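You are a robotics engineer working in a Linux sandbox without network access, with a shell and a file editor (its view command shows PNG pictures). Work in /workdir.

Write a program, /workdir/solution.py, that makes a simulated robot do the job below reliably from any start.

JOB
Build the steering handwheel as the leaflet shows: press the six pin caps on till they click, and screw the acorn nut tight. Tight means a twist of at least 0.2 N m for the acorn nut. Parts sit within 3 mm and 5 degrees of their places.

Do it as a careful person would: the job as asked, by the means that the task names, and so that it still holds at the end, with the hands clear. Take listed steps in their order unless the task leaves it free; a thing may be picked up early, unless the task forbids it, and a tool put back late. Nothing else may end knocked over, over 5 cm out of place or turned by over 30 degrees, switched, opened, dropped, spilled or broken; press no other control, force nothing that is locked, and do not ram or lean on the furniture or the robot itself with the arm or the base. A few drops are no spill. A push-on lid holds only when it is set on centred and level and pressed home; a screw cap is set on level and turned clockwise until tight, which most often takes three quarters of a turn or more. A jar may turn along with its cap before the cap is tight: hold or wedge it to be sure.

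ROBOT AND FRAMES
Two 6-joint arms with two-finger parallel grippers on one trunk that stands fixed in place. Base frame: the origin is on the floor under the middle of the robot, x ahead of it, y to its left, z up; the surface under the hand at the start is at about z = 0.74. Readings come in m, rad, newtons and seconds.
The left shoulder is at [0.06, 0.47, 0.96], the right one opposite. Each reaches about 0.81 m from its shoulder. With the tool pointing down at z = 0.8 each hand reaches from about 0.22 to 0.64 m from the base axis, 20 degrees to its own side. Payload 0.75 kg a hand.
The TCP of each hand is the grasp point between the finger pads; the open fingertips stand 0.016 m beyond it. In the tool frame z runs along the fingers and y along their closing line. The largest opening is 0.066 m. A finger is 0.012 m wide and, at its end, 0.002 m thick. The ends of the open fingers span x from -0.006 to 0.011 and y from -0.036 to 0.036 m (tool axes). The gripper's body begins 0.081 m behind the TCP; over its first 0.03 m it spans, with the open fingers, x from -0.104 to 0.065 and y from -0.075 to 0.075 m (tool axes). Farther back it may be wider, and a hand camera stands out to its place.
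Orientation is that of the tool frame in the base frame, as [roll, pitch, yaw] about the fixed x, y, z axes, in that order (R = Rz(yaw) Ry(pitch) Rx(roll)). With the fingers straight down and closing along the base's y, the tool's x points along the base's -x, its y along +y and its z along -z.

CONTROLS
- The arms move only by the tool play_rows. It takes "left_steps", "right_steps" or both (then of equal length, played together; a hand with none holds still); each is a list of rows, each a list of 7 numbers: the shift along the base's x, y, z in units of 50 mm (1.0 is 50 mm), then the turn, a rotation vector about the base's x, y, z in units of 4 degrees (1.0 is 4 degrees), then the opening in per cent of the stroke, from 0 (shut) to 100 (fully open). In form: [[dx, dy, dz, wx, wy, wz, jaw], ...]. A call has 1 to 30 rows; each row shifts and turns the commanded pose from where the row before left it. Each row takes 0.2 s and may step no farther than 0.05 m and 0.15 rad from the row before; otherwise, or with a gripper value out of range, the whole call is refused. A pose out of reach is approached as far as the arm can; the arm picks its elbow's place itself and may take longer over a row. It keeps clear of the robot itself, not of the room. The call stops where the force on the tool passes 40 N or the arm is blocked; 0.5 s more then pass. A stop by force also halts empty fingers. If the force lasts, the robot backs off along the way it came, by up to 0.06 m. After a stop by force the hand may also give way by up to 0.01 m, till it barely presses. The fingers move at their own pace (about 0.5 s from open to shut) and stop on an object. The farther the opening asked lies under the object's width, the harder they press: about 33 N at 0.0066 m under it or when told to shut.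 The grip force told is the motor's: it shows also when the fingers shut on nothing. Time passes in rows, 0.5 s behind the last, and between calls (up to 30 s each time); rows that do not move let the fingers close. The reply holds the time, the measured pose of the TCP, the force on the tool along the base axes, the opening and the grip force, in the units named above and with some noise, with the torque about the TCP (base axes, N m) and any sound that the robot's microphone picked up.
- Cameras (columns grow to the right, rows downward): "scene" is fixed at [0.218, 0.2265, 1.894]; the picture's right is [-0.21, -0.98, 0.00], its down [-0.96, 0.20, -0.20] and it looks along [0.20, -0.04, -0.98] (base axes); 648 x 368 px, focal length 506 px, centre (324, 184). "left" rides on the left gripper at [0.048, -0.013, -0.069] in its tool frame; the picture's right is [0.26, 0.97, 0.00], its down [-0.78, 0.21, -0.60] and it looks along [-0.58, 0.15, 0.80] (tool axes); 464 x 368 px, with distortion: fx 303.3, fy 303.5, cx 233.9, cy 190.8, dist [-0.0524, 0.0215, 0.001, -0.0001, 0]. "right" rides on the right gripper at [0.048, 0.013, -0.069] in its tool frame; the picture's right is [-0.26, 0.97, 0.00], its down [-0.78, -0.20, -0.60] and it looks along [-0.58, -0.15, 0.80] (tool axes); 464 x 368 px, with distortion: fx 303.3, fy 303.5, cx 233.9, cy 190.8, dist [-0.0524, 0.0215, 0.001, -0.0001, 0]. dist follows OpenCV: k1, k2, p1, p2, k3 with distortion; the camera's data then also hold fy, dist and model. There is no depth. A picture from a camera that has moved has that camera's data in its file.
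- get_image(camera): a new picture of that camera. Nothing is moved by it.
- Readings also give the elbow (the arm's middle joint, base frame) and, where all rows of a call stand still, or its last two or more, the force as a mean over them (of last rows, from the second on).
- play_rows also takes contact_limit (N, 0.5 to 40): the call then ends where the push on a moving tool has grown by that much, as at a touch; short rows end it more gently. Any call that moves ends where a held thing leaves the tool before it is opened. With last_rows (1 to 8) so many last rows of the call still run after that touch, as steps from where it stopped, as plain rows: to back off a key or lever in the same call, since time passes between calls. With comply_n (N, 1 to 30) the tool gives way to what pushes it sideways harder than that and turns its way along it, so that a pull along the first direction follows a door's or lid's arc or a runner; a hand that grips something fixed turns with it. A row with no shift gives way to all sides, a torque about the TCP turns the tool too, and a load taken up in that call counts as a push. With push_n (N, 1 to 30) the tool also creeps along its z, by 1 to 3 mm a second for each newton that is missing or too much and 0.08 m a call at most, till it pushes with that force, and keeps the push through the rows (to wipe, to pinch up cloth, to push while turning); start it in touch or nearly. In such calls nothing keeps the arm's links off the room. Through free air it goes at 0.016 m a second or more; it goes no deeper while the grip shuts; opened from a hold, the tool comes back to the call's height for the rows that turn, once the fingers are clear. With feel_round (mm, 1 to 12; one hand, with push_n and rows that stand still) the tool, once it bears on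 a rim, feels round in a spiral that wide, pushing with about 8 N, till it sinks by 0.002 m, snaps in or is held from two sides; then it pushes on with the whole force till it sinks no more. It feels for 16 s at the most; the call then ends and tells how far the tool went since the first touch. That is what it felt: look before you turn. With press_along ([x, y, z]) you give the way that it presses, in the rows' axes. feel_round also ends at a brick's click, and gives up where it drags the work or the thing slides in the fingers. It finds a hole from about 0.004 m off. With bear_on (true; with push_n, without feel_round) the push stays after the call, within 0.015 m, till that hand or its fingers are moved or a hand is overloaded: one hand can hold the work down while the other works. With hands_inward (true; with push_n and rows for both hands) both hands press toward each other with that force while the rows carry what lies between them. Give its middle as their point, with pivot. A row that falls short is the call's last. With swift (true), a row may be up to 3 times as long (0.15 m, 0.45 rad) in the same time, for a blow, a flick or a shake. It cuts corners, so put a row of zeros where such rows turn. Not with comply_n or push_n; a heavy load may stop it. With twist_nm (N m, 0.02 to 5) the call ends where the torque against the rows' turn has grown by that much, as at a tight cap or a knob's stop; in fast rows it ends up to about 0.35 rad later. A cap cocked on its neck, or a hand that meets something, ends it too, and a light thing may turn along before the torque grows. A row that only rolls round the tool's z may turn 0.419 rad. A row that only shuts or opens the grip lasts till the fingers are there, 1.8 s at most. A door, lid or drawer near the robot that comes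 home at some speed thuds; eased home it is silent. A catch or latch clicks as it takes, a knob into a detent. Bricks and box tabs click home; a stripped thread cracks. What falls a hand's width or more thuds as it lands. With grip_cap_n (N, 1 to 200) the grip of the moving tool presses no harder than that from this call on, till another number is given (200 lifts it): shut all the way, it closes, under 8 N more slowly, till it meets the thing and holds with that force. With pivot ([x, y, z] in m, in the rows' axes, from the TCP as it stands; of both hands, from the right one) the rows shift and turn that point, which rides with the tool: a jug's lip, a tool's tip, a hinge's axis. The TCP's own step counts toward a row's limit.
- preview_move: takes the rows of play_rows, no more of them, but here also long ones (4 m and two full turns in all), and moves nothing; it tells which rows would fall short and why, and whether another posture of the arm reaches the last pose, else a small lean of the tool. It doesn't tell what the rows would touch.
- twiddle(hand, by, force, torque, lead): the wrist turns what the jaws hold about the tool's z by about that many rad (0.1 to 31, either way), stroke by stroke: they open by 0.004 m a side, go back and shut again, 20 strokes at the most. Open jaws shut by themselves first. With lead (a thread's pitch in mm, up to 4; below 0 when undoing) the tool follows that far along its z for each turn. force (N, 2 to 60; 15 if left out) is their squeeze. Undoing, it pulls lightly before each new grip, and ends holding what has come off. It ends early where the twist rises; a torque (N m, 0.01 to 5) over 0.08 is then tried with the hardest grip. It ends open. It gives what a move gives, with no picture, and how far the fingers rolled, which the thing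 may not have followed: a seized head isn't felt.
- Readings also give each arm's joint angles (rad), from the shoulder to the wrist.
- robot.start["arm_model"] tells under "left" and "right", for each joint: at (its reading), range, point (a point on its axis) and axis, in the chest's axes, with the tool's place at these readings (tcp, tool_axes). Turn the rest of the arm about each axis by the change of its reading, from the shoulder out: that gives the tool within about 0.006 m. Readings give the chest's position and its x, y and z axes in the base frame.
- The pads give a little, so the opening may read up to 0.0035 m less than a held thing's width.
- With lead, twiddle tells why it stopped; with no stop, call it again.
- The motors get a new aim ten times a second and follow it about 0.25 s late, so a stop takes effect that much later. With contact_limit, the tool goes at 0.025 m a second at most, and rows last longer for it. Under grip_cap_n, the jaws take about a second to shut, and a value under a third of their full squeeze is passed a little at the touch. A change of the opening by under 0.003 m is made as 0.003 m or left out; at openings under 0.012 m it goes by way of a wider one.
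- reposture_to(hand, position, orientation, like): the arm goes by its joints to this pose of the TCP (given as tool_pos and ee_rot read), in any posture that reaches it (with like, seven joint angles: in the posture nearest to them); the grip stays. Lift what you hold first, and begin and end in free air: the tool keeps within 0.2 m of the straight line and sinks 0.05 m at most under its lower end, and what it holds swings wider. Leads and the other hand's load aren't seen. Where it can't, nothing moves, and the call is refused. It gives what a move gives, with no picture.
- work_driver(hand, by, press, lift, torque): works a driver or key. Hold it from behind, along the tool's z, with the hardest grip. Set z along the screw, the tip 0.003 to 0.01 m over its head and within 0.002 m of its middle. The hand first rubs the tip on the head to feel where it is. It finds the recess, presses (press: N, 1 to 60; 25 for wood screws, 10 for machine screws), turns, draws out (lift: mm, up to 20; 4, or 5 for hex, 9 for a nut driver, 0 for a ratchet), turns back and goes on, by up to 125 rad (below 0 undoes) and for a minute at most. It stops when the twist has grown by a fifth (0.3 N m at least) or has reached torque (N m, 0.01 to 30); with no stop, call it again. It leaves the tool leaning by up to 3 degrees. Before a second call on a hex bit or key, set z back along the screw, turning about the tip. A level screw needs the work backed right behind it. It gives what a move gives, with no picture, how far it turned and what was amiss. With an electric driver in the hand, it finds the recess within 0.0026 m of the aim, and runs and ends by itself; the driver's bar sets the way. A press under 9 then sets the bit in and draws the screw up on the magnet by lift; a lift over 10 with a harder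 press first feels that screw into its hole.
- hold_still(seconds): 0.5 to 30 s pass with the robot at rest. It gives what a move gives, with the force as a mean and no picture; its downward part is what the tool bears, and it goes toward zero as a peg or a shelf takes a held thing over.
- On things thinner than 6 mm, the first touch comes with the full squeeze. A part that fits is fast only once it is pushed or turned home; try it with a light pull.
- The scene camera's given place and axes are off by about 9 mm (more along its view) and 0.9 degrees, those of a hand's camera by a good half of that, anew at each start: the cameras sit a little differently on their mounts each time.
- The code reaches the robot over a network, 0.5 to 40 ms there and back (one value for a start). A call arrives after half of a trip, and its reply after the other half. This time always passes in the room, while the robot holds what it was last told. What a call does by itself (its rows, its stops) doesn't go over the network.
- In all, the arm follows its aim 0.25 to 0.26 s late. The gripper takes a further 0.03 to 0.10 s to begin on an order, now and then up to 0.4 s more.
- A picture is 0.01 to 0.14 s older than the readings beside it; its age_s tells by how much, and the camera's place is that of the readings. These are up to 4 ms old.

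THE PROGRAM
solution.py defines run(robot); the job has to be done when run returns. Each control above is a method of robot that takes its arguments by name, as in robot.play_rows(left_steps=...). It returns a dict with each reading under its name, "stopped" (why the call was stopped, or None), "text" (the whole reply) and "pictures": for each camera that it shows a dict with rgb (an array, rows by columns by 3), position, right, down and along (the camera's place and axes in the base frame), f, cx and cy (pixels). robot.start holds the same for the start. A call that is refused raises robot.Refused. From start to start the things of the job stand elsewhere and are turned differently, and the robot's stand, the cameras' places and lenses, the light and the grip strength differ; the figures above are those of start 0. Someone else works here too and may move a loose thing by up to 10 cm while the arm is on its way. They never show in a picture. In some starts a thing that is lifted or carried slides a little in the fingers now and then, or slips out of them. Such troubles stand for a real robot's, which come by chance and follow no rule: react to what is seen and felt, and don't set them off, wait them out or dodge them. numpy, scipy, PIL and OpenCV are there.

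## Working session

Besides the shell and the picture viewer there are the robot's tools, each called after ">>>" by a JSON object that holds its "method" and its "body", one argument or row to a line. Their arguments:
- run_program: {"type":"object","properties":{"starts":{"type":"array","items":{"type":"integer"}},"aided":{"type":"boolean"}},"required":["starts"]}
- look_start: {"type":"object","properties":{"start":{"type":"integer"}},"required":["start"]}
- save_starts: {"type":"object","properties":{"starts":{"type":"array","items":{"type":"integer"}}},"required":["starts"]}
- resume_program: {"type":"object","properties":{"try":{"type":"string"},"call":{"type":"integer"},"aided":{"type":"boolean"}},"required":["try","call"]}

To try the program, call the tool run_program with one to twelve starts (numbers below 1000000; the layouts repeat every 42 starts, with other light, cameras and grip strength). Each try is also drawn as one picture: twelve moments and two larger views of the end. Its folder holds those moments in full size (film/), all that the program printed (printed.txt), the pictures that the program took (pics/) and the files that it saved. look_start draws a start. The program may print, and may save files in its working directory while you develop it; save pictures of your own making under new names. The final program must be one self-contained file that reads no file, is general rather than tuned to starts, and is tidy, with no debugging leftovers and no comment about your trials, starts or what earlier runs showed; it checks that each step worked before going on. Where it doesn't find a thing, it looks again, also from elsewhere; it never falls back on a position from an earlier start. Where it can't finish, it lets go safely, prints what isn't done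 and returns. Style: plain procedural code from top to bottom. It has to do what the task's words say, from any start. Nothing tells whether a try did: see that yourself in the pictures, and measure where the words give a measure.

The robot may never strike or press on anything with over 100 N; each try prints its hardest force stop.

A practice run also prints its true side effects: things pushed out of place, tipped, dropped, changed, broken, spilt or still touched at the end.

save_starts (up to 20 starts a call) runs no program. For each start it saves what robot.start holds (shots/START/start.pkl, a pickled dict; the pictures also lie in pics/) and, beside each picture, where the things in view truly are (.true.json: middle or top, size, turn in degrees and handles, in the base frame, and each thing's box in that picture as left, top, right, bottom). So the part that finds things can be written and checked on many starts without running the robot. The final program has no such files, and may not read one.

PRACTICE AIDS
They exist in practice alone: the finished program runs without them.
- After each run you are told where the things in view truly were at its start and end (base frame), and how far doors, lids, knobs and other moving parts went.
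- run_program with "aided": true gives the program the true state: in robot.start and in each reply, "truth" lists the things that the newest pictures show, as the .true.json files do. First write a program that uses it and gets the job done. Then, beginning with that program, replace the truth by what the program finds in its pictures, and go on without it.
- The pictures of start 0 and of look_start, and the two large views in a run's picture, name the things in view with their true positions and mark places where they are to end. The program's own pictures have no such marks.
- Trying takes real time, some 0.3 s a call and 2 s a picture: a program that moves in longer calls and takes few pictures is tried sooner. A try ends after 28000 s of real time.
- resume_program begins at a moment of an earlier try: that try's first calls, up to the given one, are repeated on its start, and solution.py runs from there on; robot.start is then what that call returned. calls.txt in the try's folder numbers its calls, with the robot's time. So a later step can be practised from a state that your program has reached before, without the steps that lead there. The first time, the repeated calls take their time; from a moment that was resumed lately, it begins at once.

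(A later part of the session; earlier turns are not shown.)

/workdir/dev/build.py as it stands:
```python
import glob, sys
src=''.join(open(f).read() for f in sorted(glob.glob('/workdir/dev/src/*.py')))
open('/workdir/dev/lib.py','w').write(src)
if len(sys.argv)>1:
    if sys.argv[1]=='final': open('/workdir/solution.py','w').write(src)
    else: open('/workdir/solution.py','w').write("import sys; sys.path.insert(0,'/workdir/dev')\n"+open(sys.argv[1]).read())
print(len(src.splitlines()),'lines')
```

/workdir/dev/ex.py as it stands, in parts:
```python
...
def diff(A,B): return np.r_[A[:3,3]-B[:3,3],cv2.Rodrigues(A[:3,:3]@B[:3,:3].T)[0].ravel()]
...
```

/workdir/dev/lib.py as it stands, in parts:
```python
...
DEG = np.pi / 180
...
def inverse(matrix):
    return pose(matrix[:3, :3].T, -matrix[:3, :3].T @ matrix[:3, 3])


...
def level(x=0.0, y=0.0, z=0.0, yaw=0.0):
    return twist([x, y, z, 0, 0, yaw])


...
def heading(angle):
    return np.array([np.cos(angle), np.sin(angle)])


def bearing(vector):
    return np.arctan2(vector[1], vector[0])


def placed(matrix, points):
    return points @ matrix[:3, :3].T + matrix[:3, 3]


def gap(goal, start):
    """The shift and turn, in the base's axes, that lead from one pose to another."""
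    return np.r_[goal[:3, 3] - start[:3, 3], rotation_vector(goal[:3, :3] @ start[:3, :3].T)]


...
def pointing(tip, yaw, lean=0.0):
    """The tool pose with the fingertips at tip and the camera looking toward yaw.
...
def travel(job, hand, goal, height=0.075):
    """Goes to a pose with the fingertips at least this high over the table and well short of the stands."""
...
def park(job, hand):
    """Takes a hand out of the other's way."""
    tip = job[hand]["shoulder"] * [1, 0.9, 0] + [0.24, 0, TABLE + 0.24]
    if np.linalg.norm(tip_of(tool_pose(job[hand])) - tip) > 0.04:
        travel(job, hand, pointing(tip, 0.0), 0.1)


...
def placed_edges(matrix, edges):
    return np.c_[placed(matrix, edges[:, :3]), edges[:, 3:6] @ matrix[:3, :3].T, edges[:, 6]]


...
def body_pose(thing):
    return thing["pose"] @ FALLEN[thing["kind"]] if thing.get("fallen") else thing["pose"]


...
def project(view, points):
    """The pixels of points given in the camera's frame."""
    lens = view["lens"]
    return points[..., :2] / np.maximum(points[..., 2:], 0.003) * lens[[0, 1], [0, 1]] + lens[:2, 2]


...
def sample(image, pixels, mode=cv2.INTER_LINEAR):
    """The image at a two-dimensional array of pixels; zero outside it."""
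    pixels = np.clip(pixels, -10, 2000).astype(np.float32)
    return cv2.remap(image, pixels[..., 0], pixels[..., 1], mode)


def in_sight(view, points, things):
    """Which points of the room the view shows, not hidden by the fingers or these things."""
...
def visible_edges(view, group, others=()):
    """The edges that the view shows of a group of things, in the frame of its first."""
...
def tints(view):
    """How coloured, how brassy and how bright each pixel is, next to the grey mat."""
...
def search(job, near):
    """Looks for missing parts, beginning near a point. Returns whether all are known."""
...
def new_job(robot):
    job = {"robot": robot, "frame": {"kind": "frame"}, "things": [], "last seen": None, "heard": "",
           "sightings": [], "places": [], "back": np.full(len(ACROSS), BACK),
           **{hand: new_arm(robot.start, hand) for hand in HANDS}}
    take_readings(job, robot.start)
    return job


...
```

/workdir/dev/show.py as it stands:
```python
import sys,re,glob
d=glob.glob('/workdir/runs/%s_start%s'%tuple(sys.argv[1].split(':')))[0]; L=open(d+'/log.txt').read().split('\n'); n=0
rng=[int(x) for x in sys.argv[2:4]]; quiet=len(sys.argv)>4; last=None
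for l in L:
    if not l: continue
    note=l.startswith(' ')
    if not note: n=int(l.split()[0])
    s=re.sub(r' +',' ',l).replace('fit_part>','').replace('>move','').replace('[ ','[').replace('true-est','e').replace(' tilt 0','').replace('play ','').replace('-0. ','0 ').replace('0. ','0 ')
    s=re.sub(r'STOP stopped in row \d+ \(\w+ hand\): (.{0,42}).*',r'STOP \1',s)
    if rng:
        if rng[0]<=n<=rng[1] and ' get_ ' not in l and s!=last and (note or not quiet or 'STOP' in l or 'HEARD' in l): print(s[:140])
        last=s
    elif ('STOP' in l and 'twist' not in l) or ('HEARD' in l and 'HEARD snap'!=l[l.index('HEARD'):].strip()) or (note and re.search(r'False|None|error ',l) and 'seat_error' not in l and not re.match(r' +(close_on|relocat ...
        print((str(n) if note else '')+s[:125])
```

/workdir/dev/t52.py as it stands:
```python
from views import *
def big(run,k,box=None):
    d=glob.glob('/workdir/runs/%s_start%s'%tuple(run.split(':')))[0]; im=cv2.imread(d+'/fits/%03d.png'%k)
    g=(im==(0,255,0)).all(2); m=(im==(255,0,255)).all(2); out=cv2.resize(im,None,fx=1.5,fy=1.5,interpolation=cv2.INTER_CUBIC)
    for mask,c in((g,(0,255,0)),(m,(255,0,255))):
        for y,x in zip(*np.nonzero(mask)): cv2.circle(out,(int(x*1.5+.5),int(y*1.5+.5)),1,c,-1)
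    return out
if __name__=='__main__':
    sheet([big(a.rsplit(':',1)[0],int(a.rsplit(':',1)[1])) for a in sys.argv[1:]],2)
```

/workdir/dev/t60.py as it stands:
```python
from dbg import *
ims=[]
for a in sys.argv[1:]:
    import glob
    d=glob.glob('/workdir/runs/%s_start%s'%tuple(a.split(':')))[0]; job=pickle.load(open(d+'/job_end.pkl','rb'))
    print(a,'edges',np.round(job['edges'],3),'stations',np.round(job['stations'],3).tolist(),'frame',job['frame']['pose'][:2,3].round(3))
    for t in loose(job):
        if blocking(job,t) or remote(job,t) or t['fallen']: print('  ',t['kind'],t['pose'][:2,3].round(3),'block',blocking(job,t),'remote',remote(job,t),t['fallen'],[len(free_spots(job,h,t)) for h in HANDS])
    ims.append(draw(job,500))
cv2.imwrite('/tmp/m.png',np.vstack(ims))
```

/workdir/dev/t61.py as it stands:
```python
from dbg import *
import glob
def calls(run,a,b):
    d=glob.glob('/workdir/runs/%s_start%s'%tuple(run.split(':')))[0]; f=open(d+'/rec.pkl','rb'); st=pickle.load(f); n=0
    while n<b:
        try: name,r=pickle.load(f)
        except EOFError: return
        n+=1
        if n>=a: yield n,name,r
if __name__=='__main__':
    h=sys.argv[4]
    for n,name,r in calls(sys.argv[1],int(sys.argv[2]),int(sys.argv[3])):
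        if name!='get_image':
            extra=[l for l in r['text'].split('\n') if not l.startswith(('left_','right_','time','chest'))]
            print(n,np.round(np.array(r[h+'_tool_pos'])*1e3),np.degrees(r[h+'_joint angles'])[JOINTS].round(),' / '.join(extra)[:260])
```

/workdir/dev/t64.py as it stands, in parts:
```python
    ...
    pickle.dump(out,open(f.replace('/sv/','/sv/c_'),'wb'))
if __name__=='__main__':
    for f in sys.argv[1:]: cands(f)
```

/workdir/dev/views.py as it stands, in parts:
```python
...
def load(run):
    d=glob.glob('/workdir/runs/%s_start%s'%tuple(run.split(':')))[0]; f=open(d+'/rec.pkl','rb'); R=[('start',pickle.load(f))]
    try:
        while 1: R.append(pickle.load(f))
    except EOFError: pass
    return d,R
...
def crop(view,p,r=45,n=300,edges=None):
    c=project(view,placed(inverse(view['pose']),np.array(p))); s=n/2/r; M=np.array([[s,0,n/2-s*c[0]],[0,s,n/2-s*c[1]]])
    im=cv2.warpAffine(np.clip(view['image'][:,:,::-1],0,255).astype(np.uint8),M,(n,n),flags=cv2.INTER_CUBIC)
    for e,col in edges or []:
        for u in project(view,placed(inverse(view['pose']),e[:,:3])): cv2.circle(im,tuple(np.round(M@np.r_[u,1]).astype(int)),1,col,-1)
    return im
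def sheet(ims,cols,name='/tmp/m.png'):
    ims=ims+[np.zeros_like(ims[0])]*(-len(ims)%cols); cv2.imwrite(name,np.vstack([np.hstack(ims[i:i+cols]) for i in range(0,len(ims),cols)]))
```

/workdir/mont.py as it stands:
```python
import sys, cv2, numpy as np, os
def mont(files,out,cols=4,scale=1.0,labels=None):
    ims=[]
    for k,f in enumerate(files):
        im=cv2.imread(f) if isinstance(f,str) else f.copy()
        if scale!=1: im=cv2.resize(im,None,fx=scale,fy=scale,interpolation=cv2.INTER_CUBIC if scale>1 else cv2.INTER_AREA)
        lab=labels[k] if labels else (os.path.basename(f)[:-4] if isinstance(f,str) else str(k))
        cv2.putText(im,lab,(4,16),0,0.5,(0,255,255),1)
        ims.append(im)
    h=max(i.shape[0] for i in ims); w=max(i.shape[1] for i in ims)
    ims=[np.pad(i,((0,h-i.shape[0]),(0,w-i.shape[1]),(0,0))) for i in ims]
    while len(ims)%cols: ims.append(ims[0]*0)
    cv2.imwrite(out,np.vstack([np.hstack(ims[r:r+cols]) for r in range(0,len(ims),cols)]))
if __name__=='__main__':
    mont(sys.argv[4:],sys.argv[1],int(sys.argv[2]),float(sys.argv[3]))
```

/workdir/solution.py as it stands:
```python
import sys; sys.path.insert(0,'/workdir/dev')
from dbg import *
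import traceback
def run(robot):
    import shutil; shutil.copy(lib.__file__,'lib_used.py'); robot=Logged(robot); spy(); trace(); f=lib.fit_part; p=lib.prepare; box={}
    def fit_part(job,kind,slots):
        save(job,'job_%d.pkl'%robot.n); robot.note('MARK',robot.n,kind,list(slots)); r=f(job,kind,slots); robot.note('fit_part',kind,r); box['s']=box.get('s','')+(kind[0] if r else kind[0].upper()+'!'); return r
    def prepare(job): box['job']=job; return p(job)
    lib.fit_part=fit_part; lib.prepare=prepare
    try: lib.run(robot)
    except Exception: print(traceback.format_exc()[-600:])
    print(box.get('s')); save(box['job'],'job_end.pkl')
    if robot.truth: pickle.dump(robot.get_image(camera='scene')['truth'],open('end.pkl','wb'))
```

```bash
cd /workdir; while [ ! -f /tmp/bash_jobs.1000/dd1e0b63214a/rc ]; do sleep 3; done; cat > dev/t65.py <<'E'
from views import *
def allc():
    for f in sorted(glob.glob('/workdir/sv/0*.pkl')):
        job,views=pickle.load(open(f,'rb')); views=[v for v in views if not v['confirm']][:32]
        for v in views: v['image']=v['image'].astype(np.float32)
        C=pickle.load(open(f.replace('/sv/','/sv/c_'),'rb'))
        for t in C: yield job,views[t['view']],t
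def tile(v,t,r,n=110,txt=''):
    im=crop(v,placed(t['pose'],np.array([0,0,.008])),r,n,[(placed_edges(t['pose'],visible_edges(v,[t]))[::3],(0,255,0))]); cv2.putText(im,txt or '%.2f'%t['merit'],(2,12),0,.4,(255,0,0) if t['ok'] else (0,0,255)); return im
if __name__=='__main__':
    kind=sys.argv[1]; F=[];T=[]
    for job,v,t in allc():
        if t['kind']==kind: (T if t['ok'] else F).append((t['merit'],tile(v,t,{'cap':24,'nut':36,'spoke':110}[kind])))
    print(len(T),len(F),np.percentile([x[0] for x in T],[5,25,50,75]))
    F.sort(key=lambda x:-x[0]); T.sort(key=lambda x:x[0]); sheet([x[1] for x in F[:36]]+[x[1] for x in T[::len(T)//24][:24]],12)
E
python dev/t65.py cap
```

```text
424 162 [0.69 0.81 0.88 0.93]
```

View /tmp/m.png

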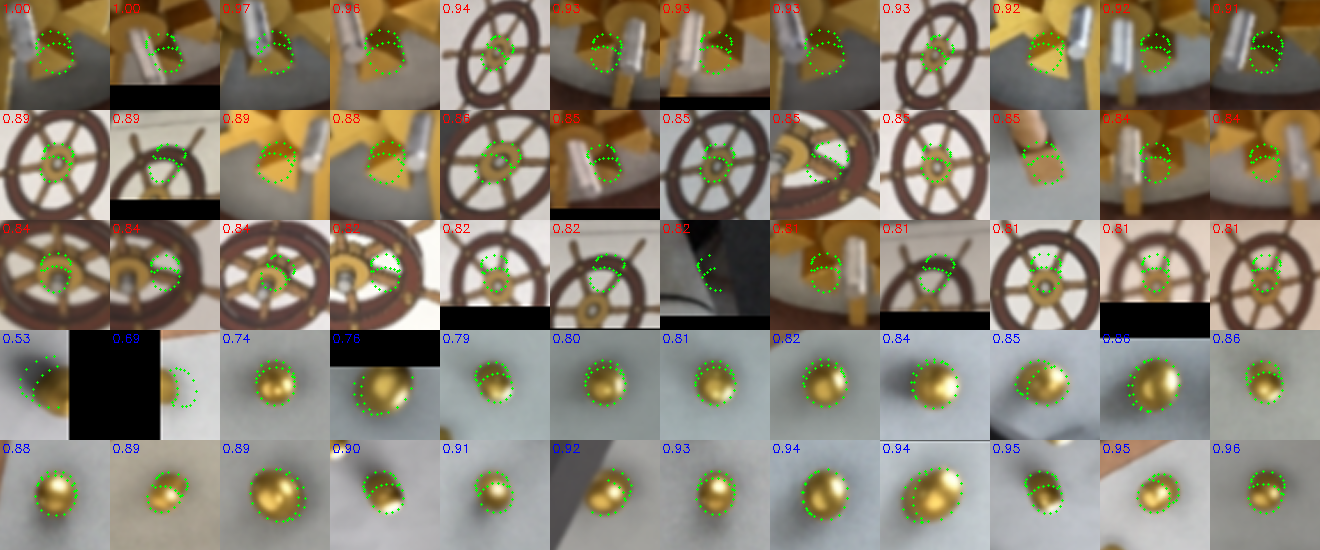

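```bash
cd /workdir; cat > dev/t66.py <<'E'
from t65 import *
def feats(job,view,thing,others):
    kind,eye=thing['kind'],view['pose'][:3,3]
    middle=placed(body_pose(thing),np.array([0,0,BOUNDS[kind][2]/2])); sight=(middle-eye)/np.linalg.norm(middle-eye)
    side=np.r_[heading(bearing(sight)+np.pi/2),0]
    circle=heading(np.arange(36)*10*DEG).T@[side,np.cross(sight,side)]*BOUNDS[kind][1]
    out=[]
    for scale in (0.3,0.65,1.6,2.1):
        rays=middle+scale*circle-eye; pts=eye+rays*(TABLE-eye[2])/rays[:,2:]
        bare=in_sight(view,pts,others); t=sample(tints(view),project(view,placed(inverse(view['pose']),pts))[None])[0]
        out.append((bare,t))
    return out
R=[]
for job,v,t in allc():
    if t['kind'] in('cap','nut'):
        if job.get('C') is None:
            C=pickle.load(open(t['file'].replace('/sv/','/sv/c_'),'rb')); seen={}
            for c in sorted(C,key=lambda c:-c['merit']):
                if c['ok'] and c['kind'] not in('cap','nut'): seen.setdefault(c['id'],c)
            job['C']=[job['frame']]+list(seen.values())
        R.append((t['kind'],t['ok'],t['merit'],t['file'],t['id'],feats(job,v,t,job['C']),tile(v,t,{'cap':24,'nut':36}[t['kind']],txt=' ')))
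pickle.dump(R,open('/tmp/R.pkl','wb'))
E
python dev/t66.py; cat > dev/t67.py <<'E'
from views import *
R=pickle.load(open('/tmp/R.pkl','rb')); kind=sys.argv[1]
def score(kind,f):
    bare=np.array([x[0] for x in f]); t=np.array([x[1] for x in f]); col=t[...,0]>0.4; light=t[...,2]
    rough=np.abs(light-np.roll(light,1,1))>0.1
    own=(bare&(col if kind=='cap' else ~col))[:2].mean()
    plain=(bare&~col&~rough)[2:].sum()/max(bare[2:].sum(),24)
    return own,plain
S=[(r[1],r[2],*score(kind,r[5]),r) for r in R if r[0]==kind]
for ok in(True,False):
    a=np.array([s[1:4] for s in S if s[0]==ok]); print(ok,len(a)); print(np.percentile(np.c_[a,a[:,1]*a[:,2],a.prod(1)],[0,2,10,50,90,98,100],axis=0).T)
best={}
for s in S:
    if s[0]: best.setdefault(s[4][3:5],[]).append(s[1]*min(1,s[2]*s[3]/.75))
print('worst objects',sorted((round(max(v),2),len(v)) for v in best.values())[:10])
def tl(s):
    im=s[4][6].copy(); cv2.putText(im,'%.2f %.2f %.2f'%s[1:4],(2,12),0,.4,(255,0,0) if s[0] else (0,0,255)); return im
F=sorted([s for s in S if not s[0]],key=lambda s:-s[1]*s[2]*s[3]); T=sorted([s for s in S if s[0] and s[1]>.65],key=lambda s:s[2]*s[3])
sheet([tl(s) for s in F[:12]+T[:24]],12,'/tmp/%s.png'%kind)
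E
python dev/t67.py cap; python dev/t67.py nut; python -c "
import cv2,numpy as np; cv2.imwrite('/tmp/m.png',np.vstack([cv2.imread('/tmp/cap.png'),cv2.imread('/tmp/nut.png')]))"
```

```text
True 424
[[0.53 0.66 0.75 0.88 0.96 0.99 1.  ]
 [0.04 0.24 0.89 1.   1.   1.   1.  ]
 [0.49 0.67 0.85 1.   1.   1.   1.  ]
 [0.04 0.24 0.73 0.97 1.   1.   1.  ]
 [0.04 0.2  0.6  0.81 0.93 0.96 0.99]]
False 162
[[0.53 0.55 0.58 0.72 0.86 0.96 1.  ]
 [0.   0.   0.   0.8  1.   1.   1.  ]
 [0.03 0.06 0.1  0.39 0.84 0.92 0.96]
 [0.   0.   0.   0.13 0.37 0.6  0.65]
 [0.   0.   0.   0.08 0.29 0.34 0.38]]
worst objects [(np.float64(0.68), 1), (np.float64(0.72), 3), (np.float64(0.73), 1), (np.float64(0.78), 5), (np.float64(0.81), 2), (np.float64(0.81), 3), (np.float64(0.82), 1), (np.float64(0.84), 2), (np.float64(0.84), 6), (np.float64(0.85), 4)]
True 72
[[0.52 0.53 0.62 0.77 0.86 0.89 0.9 ]
 [0.6  0.61 0.92 1.   1.   1.   1.  ]
 [0.74 0.8  0.84 0.99 1.   1.   1.  ]
 [0.56 0.6  0.81 0.97 1.   1.   1.  ]
 [0.32 0.45 0.52 0.71 0.83 0.87 0.89]]
False 82
[[0.52 0.52 0.53 0.57 0.67 0.72 0.77]
 [0.06 0.13 0.49 0.99 1.   1.   1.  ]
 [0.09 0.32 0.44 0.77 0.91 0.97 1.  ]
 [0.05 0.08 0.27 0.6  0.89 0.93 0.98]
 [0.03 0.05 0.16 0.37 0.48 0.56 0.62]]
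worst objects [(np.float64(0.68), 6), (np.float64(0.75), 3), (np.float64(0.77), 4), (np.float64(0.79), 2), (np.float64(0.8), 7), (np.float64(0.81), 3), (np.float64(0.82), 5), (np.float64(0.83), 4), (np.float64(0.83), 4), (np.float64(0.84), 6)]
```

View /tmp/m.png

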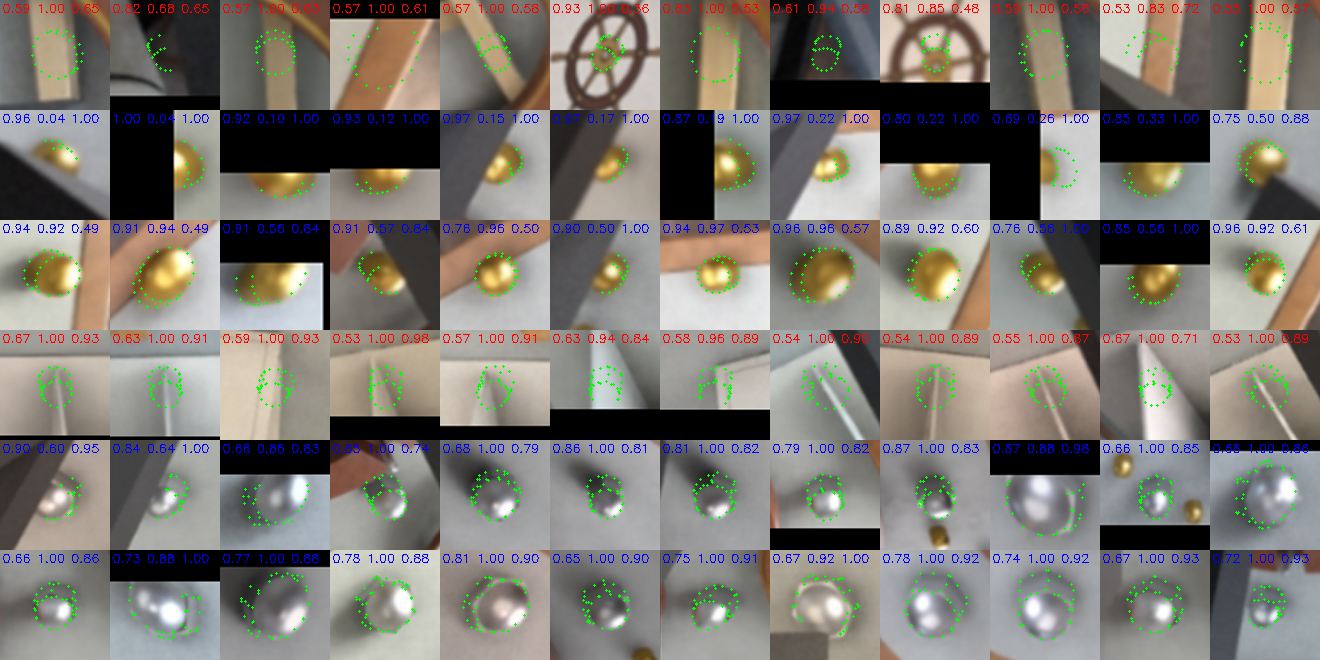

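```bash
cd /workdir; python dev/show.py 032:54 1590 1690 | grep -v "descend p\|set_jaw" | sed 's/np.float64//g'| cut -c1-150 | head -70; python dev/t61.py 032:54 1605 1613 right | cut -c1-200
```

```text
 descend [0.1 -0.3 -0.8 -0.4] F0
 track_held True #773 q0.82 n33 d[0 -0.2 0.1 0 0.1 0 ] e [-5 -3 -2] yaw 0 tilt 3
 track_wheel True #774 q0.80 n272 d[-0.1 0.1 -0.4 0.1 0 0.1] e [-5 -4 0] yaw -1
 descend [0.2 1. 0.4 0.2] F1
 descend [0.4 0.2 0.1 0.3] F2
 descend [0.6 0.3 0.2 -0.2] F3
 thread_on True
1600 2512s r let_go p[264 -238 850] F[0 -1 -2] w24.5
 track_wheel True #776 q0.76 n741 d[0 0 0 0 0.1 0 ] e [-5 -4 0] yaw -1
 seat_error cap [-0.1 0.3 2.5 0 -0.2 0 ] #777 q0.85 n68 d[-0.1 0.3 2.5 0 -0.2 0 ]
 on_seat True
1603 2516s r press_home>travel p[272 -236 825] F[-1 1 1] w5.6
 descend [-0.7 0.3 0.4 0.1] F4
1607 2519s r press_home>push p[272 -231 807] F[-4 -3 17] w5.3
1608 2521s r press_home>push p[272 -231 807] F[-1 -1 23] w5.3
1609 2522s r press_home>push p[272 -231 807] F[-1 -2 26] w5.3
1610 2523s r press_home>push p[272 -232 807] F[0 0 35] w5.3
1611 2524s r press_home>push p[272 -231 807] F[-1 0 8] w5.6 STOP the force on the tool passed its limit at 
1612 2526s r press_home p[273 -232 817] F[2 2 -1] w5.6
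1613 2526s r press_home p[272 -235 856] F[0 0 -1] w5.6
 press_home False
 track_wheel True #778 q0.76 n769 d[-0.1 -0.1 0.2 0 0.1 0 ] e [-5 -4 0] yaw -1
 seat_error cap [0 0.2 2.1 -0.8 0.3 0 ] #779 q0.86 n69 d[0 0.2 2.1 -0.8 0.3 0 ]
 on_seat True
1616 2532s r press_home>travel p[269 -228 831] F[-1 0 1] w4.3
1617 2533s r press_home>travel p[268 -229 826] F[1 2 -1] w4.3
 descend [1.1 -0.2 0.3 0 ] F4
1623 2538s r press_home>push p[269 -230 806] F[0 1 18] w4.3 HEARD snap
1624 2539s r press_home p[268 -232 810] F[0 0 -2] w4.3
1625 2540s r press_home p[269 -234 853] F[0 1 -2] w4.3
 press_home True
 fit_part cap True
 MARK 1625 cap [0, 1, 2, 4, 5]
 relocate False
 make_room True
 best_stroke right share 1.00 of [8. 6. 0 0 0 25.]
1626 2545s r close_on>travel p[416 -263 827] F[-2 -1 -1] w66.0
 track_wheel True #780 q0.77 n232 d[-0.2 -0.2 0 0 0 0 ] e [-5 -3 0] yaw -1
1628 2546s r close_on p[422 -263 798] F[0 -1 1] w47.1
 track_wheel True #781 q0.83 n153 d[-0.2 0.2 -0.2 0 0 0 ] e [-5 -3 0] yaw -1
1630 2547s r close_on p[420 -263 786] F[0 0 1] w47.1
 descend [-1.6 -0.6 -1. 0.2] F1
 close_on True
1635 2553s r shift_wheel>drag_wheel p[463 -228 766] F[-4 -2 2] w32.9
1636 2554s r shift_wheel>drag_wheel p[463 -228 766] F[-6 -4 4] w32.5
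1638 2558s r shift_wheel>let_go p[466 -230 828] F[0 0 -1] w46.8
 track_wheel True #782 q0.84 n254 d[-1.3 -6.8 0.3 0 0 0.6] e [-5 -4 0] yaw -0
 shift_wheel True
1641 2560s r close_on>park>travel p[468 -228 856] F[1 0 -2] w65.7
1642 2563s r close_on>park>travel p[301 -426 1005] F[2 0 0] w65.7
1643 2565s l close_on>travel p[292 294 828] F[1 0 1] w66.0
1644 2566s l close_on>travel p[296 292 823] F[0 0 2] w66.0
 track cap True #783 q0.95 n76 d[-0.2 0.4 -0.4 0 0 0 ] e [0 -3 0] yaw -0
1646 2567s l close_on p[303 288 785] F[-1 1 1] w30.1
 track cap True #784 q0.94 n75 d[0.1 0.1 -0.2 0 0 0 ] e [0 -3 0] yaw 0
1648 2568s l close_on p[306 286 776] F[-2 2 0] w30.1
 descend [2.3 -1.9 -0.1 0.2] F1
 close_on True
1654 2574s l pick p[308 284 788] F[0 0 -3] w14.3
 pick cap left True cost 0.7 lean 10
1655 2575s l thread_on>carry>travel p[308 284 837] F[1 -1 -2] w14.3
1656 2578s l thread_on>carry>travel p[320 -74 824] F[-2 5 0] w14.3
1657 2579s l thread_on>carry>travel p[322 -82 836] F[0 1 -1] w14.3
 track_held True #785 q0.98 n47 d[0.3 0 -0.5 0 0.3 0 ] e [-3 -4 -1] yaw 0
 track_wheel True #786 q0.81 n492 d[-0.3 -0.1 0 0.1 0 0.2] e [-5 -4 0] yaw -1
1659 2580s l thread_on p[319 -79 818] F[3 -6 -2] w14.3
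 descend [1.1 0.3 -2.4 0.1] F-0
 track_held True #787 q0.98 n47 d[0.1 0 -0.2 0 0 0 ] e [-3 -3 -2] yaw -0 tilt 1
 track_wheel True #788 q0.86 n423 d[0.1 -0.3 0 0 0 -0.2] e [-5 -4 0] yaw -0
 descend [-0.3 1.7 -1.1 0.1] F0
1605 [ 272. -233.  810.] [ 50.  15. 124.  -3.  46.  47.] right joints allow a turn about the tool's z of: [2.094, -3.84] / stops so far: 14, the hardest at 40 N
1606 [ 272. -233.  808.] [ 50.  15. 124.  -3.  45.  47.] right joints allow a turn about the tool's z of: [2.094, -3.84] / stops so far: 14, the hardest at 40 N
1607 [ 272. -231.  807.] [ 51.  17. 122.  -5.  48.  45.] right joints allow a turn about the tool's z of: [2.269, -3.84] / stops so far: 14, the hardest at 40 N
1608 [ 272. -231.  807.] [ 51.  17. 122.  -5.  48.  45.] right joints allow a turn about the tool's z of: [2.269, -3.84] / stops so far: 14, the hardest at 40 N
1609 [ 272. -231.  807.] [ 51.  17. 122.  -5.  47.  45.] right joints allow a turn about the tool's z of: [2.269, -3.84] / stops so far: 14, the hardest at 40 N
1610 [ 272. -232.  807.] [ 51.  17. 122.  -5.  47.  45.] right joints allow a turn about the tool's z of: [2.269, -3.84] / stops so far: 14, the hardest at 40 N
1611 [ 272. -231.  807.] [ 51.  17. 122.  -5.  47.  45.] right joints allow a turn about the tool's z of: [2.269, -3.84] / stops so far: 15, the hardest at 42 N / stopped in row 3 (right hand): the fo
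1612 [ 273. -232.  817.] [ 50.  14. 123.  -4.  47.  47.] right joints allow a turn about the tool's z of: [2.094, -3.84] / stops so far: 15, the hardest at 42 N
1613 [ 272. -235.  856.] [ 50.   8. 122.  -4.  55.  47.] right joints allow a turn about the tool's z of: [2.269, -3.84] / stops so far: 15, the hardest at 42 N
```

```bash
cd /workdir; python dev/show.py 032:48 606 678 q | sed 's/np.float64//g'| cut -c1-170 | head -40; python dev/t60.py 032:48; python - <<'E'
import sys; sys.path.insert(0,'/workdir/dev')
from t61 import *
last=None
for n,name,r in calls('032:48',600,680):
    if name=='get_image':
        s=[(t['centre'],t['tilt']) for t in r['truth'] if t['name']=='pin cap']
        print(n,s) if n in(610,612,619,621,622,624,626,632,640,665,676) else 0
E
```

```text
 track cap True #154 q0.93 n74 d[-0.1 0 1.1 0 0 0 ] e [0 0 0] yaw 0
 descend [0.1 -0.4 0.2 0.2] F3
 close_on True
 pick cap left True cost 0.4 lean 0
615 745s l thread_on>carry>travel p[351 172 831] F[-1 1 0] w0.0 STOP the held thing left the tool; the commande
 thread_on False
616 747s l let_go>set_jaw p[351 172 831] F[0 1 -1] w14.1 HEARD thud
 find_wheel True
 fit_part cap False
 MARK 620 cap [0, 1, 2, 3, 4, 5]
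 confirm cap True fallen True [(0.0), (0.39), (0.83), (0.83), (0.0), (0.0), np.f
 search True
 track cap False #175 q0.00 n0 d[0 0 0 0 0 0.] e [27 73 0] yaw -0
 close_on False
 pick cap left False cost 4.3 lean 30
 relocate True
 confirm cap False fallen True [(0.0), (0.87), (0.0), (0.81), (0.0), (0.0), np.f
 confirm cap False fallen True [(0.45), (0.46), (0.48), (0.51), (0.46), (0.48), 
 confirm cap True fallen True [(0.0), (0.96), (0.0), (0.0), (0.75), (0.0), np.fl
 search True
 track cap False #241 q0.65 n15 d[-17.4 1.8 -0.1 0 0 0.1] e [136 105 0] yaw 0
 close_on False
 pick cap right False cost 6.8 lean 0
 relocate True
 confirm cap True fallen True [(0.89), (0.81), (0.88), (0.3), (0.39), (0.85), np
 search True
 relocate False
 make_room False
 fit_part cap False
 MARK 677 cap [0, 1, 2, 3, 4, 5]
 relocate False
 make_room False
 fit_part cap False
 MARK 677 cap [0, 1, 2, 3, 4, 5]
 relocate False
 make_room False
 fit_part cap False
 MARK 677 cap [0, 1, 2, 3, 4, 5]
 relocate False
 make_room False
032:48 edges [ 0.31 -0.71  0.46] stations [[0.41, -0.06]] frame [ 0.42 -0.06]
   cap [ 0.6  -0.05] block True remote False True [96, 96]
632 [([-0.265, 0.575, 0.008], 87), ([0.34, 0.22, 0.748], 0), ([0.382, 0.267, 0.748], 0), ([0.379, 0.195, 0.748], 0), ([0.361, 0.15, 0.748], 0), ([0.592, 0.069, 0.748], 0)]
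640 [([-0.265, 0.575, 0.008], 87), ([0.34, 0.22, 0.748], 0), ([0.382, 0.267, 0.748], 0), ([0.379, 0.195, 0.748], 0), ([0.361, 0.15, 0.748], 0), ([0.592, 0.069, 0.748], 0)]
665 [([-0.265, 0.575, 0.008], 87), ([0.34, 0.22, 0.748], 0), ([0.382, 0.267, 0.748], 0), ([0.379, 0.195, 0.748], 0), ([0.361, 0.15, 0.748], 0), ([0.592, 0.069, 0.748], 0)]
```

```bash
cd /workdir; python dev/show.py 032:54 2028 2072 q | cut -c1-130; python dev/t52.py 032:54:887 032:54:888 032:54:889 032:54:902
```

```text
 track_wheel True #883 q0.78 n1066 d[0 -0.3 0.2 -0.1 0 0 ] e [-4 -3 -1] yaw -1
 seat_error cap [0.3 -0.2 2. 0.2 -0.1 0 ] #884 q0.93 n74 d[0.3 -0.2 2. 0.2 -0.1 0 ]
 on_seat True
 press_home False
 fit_part cap False
 MARK 2028 plate [0]
 relocate False
 make_room True
 shift_wheel True
 track plate True #885 q0.93 n119 d[-0.5 -0.3 0 -0.1 -0.1 0 ] e [-9 -4 0] yaw 0
 track plate True #886 q0.91 n115 d[-0.5 0.4 0.1 -0.1 -0.1 0 ] e [-9 -4 0] yaw -0
 descend [-2.4 0.7 -0.8 -0.1] F1
 close_on True
 pick plate right True cost 0.3 lean 0
 track_held True #887 q0.92 n98 d[-0.2 0.1 -1. 0.1 -0.5 0 ] e [-5 -4 0] yaw -0 tilt 2
 track_wheel False #889 q0.59 n258 d[0 0 0 0 0.1 0 ] e [-4 -3 -1] yaw -1
 thread_on False
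 descend [-1.1 0.4 0.9 -0.1] F3
 track plate True #890 q0.95 n138 d[0.1 -0.4 -0.4 0.1 0 0 ] e [-9 -4 0] yaw 0
 find_wheel True
 fit_part plate False
 MARK 2057 plate [0]
 relocate False
 make_room True
 shift_wheel True
 track plate True #898 q0.86 n118 d[0.3 -0.4 -0.4 0.2 0 0 ] e [-9 -3 0] yaw -0
 track plate True #899 q0.94 n120 d[-0.7 0.5 0.3 -0.1 -0.2 0 ] e [-8 -4 0] yaw -0
 descend [-0.6 0.7 0.3 0 ] F2
 close_on True
 pick plate right True cost 0.3 lean 0
 track_held True #900 q0.94 n102 d[-0.3 0.1 -1. 0.2 -0.3 0 ] e [-4 -4 0] yaw 0 tilt 2
 track_wheel False #902 q0.58 n266 d[0 0 0 0 0.1 0 ] e [-5 -4 -1] yaw -1
 thread_on False
```

View /tmp/m.png

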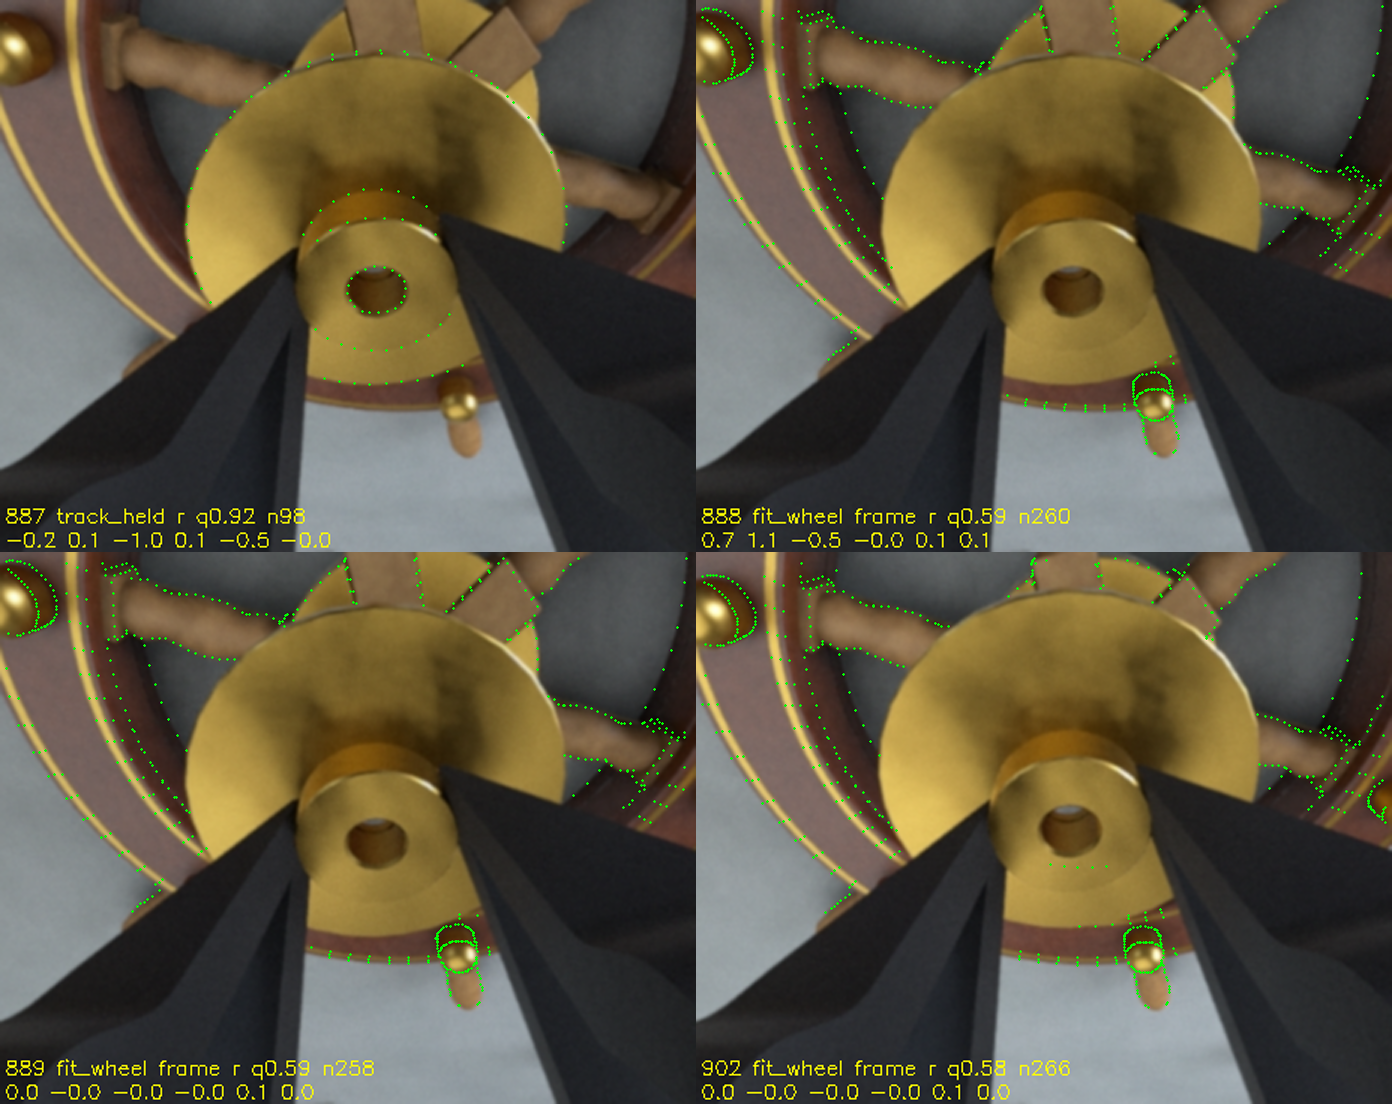

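```bash
cd /workdir; cat > dev/p17.py <<'E'
from dbg import *
import re
def run(robot):
    job=lib.new_job(robot); park(job,'left'); h='right'; arm=job[h]
    travel(job,h,pointing([0.33,-0.15,0.9],0.)); first=True
    for yaw in (0,90,180):
      for lean in (0,15):
        if lean and yaw!=180: continue
        out=[]
        for z in (.742,.77,.8,.83):
            lo=None
            for x in np.arange(.25,.149,-.01):
                a=pointing([0.33,-0.15,z],yaw*DEG*.85,lean*DEG); g=pointing([0.33,-0.15,z],yaw*DEG*(.92 if yaw==180 else 1),lean*DEG); g2=level(x-.33)@g
                rows=[np.r_[s[:3]/.05,s[3:]/(4*DEG),45].tolist() for s in (gap(a,arm['command']),gap(g,a),gap(g2,g))]
                r=robot.preview_move(right_steps=rows); t=r['text'] if isinstance(r,dict) else str(r)
                if first: print(t[:300]); first=False
                if 'short' in t and 'row' in t and re.search(r'row \d',t): lo=(round(x,2),re.findall(r'row \d[^;]*',t)[-1][:60]); break
            out.append((z,lo))
        print(yaw,lean,out)
E
python dev/build.py dev/p17.py
```

```text
1883 lines
```

>>> {"method": "run_program", "body": {
  "starts": [58],
  "aided": true
}}

```text
start 58: the program ran to its end; ended at 8 s after 99 calls; force stops 0; side effects: none; picture: runs/033_start58/film.png
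truly, at the start (base frame, m): wheel frame middle [0.59, -0.126, 0.767], turned 87.0 degrees; wheel spoke middle [0.247, -0.461, 0.749], turned -97.0 degrees; wheel spoke middle [0.307, -0.481, 0.749], turned -88.0 degrees; wheel spoke middle [0.407, -0.416, 0.749], turned -93.0 degrees; wheel spoke middle [0.473, -0.485, 0.749], turned -89.0 degrees; wheel spoke middle [0.31, -0.169, 0.749], turned 123.0 degrees; wheel spoke middle [0.545, -0.389, 0.749], turned 89.0 degrees; face ring middle [0.461, 0.212, 0.758], turned -90.0 degrees; hub plate middle [0.313, -0.31, 0.748], turned -98.0 degrees; pin cap middle [0.326, 0.056, 0.748], turned 153.0 degrees; pin cap middle [0.377, -0.027, 0.748], turned 49.0 degrees; pin cap middle [0.304, 0.268, 0.748], turned -121.0 degrees; pin cap middle [0.286, 0.031, 0.748], turned -123.0 degrees; pin cap middle [0.419, 0.025, 0.748], turned 14.0 degrees; pin cap middle [0.225, 0.107, 0.748], turned 179.0 degrees; acorn nut middle [0.277, 0.138, 0.753], turned 169.0 degrees
truly, at the end (base frame, m): wheel frame middle [0.59, -0.126, 0.767], turned 87.0 degrees; wheel spoke middle [0.247, -0.461, 0.749], turned -97.0 degrees; wheel spoke middle [0.307, -0.481, 0.749], turned -88.0 degrees; wheel spoke middle [0.407, -0.416, 0.749], turned -93.0 degrees; wheel spoke middle [0.473, -0.485, 0.749], turned -89.0 degrees; wheel spoke middle [0.31, -0.169, 0.749], turned 123.0 degrees; wheel spoke middle [0.545, -0.389, 0.749], turned 89.0 degrees; face ring middle [0.461, 0.212, 0.758], turned -90.0 degrees; hub plate middle [0.313, -0.31, 0.748], turned -98.0 degrees; pin cap middle [0.326, 0.056, 0.748], turned 153.0 degrees; pin cap middle [0.377, -0.027, 0.748], turned 49.0 degrees; pin cap middle [0.304, 0.268, 0.748],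 turned -121.0 degrees; pin cap middle [0.286, 0.031, 0.748], turned -123.0 degrees; pin cap middle [0.419, 0.025, 0.748], turned 14.0 degrees; pin cap middle [0.225, 0.107, 0.748], turned 179.0 degrees; acorn nut middle [0.277, 0.138, 0.753], turned 169.0 degrees
every row is in reach
0 0 [(0.742, (np.float64(0.23), "row 3 (row 3: the arm would meet the robot's body")), (0.77, (np.float64(0.19), "row 3 (row 3: the arm would meet the robot's body")), (0.8, (np.float64(0.18), "row 3 (row 3: the arm would meet the robot's body")), (0.83, (np.float64(0.17), "row 3 (row 3: the arm would meet the robot's body"))]
90 0 [(0.742, (np.float64(0.23), "row 3 (row 3: the arm would meet the robot's body")), (0.77, (np.float64(0.23), "row 3 (row 3: the arm would meet the robot's body")), (0.8, (np.float64(0.22), "row 3 (row 3: the arm would meet the robot's body")), (0.83, (np.float64(0.18), "row 3 (row 3: the arm would meet the robot's body"))]
180 0 [(0.742, (np.float64(0.21), "row 3 (row 3: the arm would meet the robot's body")), (0.77, (np.float64(0.21), "row 3 (row 3: the arm would meet the robot's body")), (0.8, (np.float64(0.2), "row 3 (row 3: the arm would meet the robot's body")), (0.83, (np.float64(0.18), "row 3 (row 3: the arm would meet the robot's body"))]
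180 15 [(0.742, (np.float64(0.2), "row 3 (row 3: the arm would meet the robot's body")), (0.77, (np.float64(0.19), "row 3 (row 3: the arm would meet the robot's body")), (0.8, (np.float64(0.19), "row 3 (row 3: the arm would meet the robot's body")), (0.83, (np.float64(0.18), "row 3 (row 3: the arm would meet the robot's body"))]
```

```bash
cd /workdir; cp -r dev/src dev/old/src_032; python - <<'E'
import pickle,numpy as np
np.set_printoptions(suppress=True,precision=2)
R=pickle.load(open('/tmp/R.pkl','rb'))
for ok in (True,False):
    a=[]
    for r in R:
        if r[0]=='nut' and r[1]==ok:
            bare=np.array([x[0] for x in r[5]]); t=np.array([x[1] for x in r[5]]); l=t[:2,:,2][bare[:2]]
            if len(l)>30: a.append((l.std(),np.ptp(l),np.abs(np.diff(t[1,:,2]))[bare[1,1:]&bare[1,:-1]].mean(),r[2]))
    print(ok,np.percentile(a,[0,5,25,50,75,95,100],axis=0).T)
E
cat dev/ed.py
```

```text
True [[0.16 0.2  0.24 0.25 0.28 0.31 0.31]
 [0.54 0.67 0.78 0.89 1.   1.22 1.36]
 [0.04 0.04 0.05 0.05 0.06 0.08 0.09]
 [0.52 0.55 0.68 0.77 0.81 0.87 0.9 ]]
False [[0.03 0.06 0.11 0.16 0.26 0.45 0.59]
 [0.12 0.23 0.42 0.59 0.84 1.4  1.88]
 [0.01 0.02 0.03 0.05 0.07 0.13 0.22]
 [0.52 0.52 0.54 0.57 0.61 0.68 0.75]]
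import glob
def sub(f,a,b,n=1):
    f=glob.glob('/workdir/dev/src/%s*'%f)[0]; s=open(f).read(); assert s.count(a)>=1,(f,a); open(f,'w').write(s.replace(a,b,n))
def func(f,name,text):
    """replaces a top-level function"""
    import re
    f=glob.glob('/workdir/dev/src/%s*'%f)[0]; s=open(f).read(); m=re.search(r'^def %s\(.*?(?=^\S|\Z)'%name,s[:],re.S|re.M)
    a=m.start(); m2=re.compile(r'\n\n\n(?=\S)|\n\Z').search(s,a); text=text.strip('\n')
    open(f,'w').write(s[:a]+text+s[m2.start():] if text else s[:a-3]+s[m2.start():])
```

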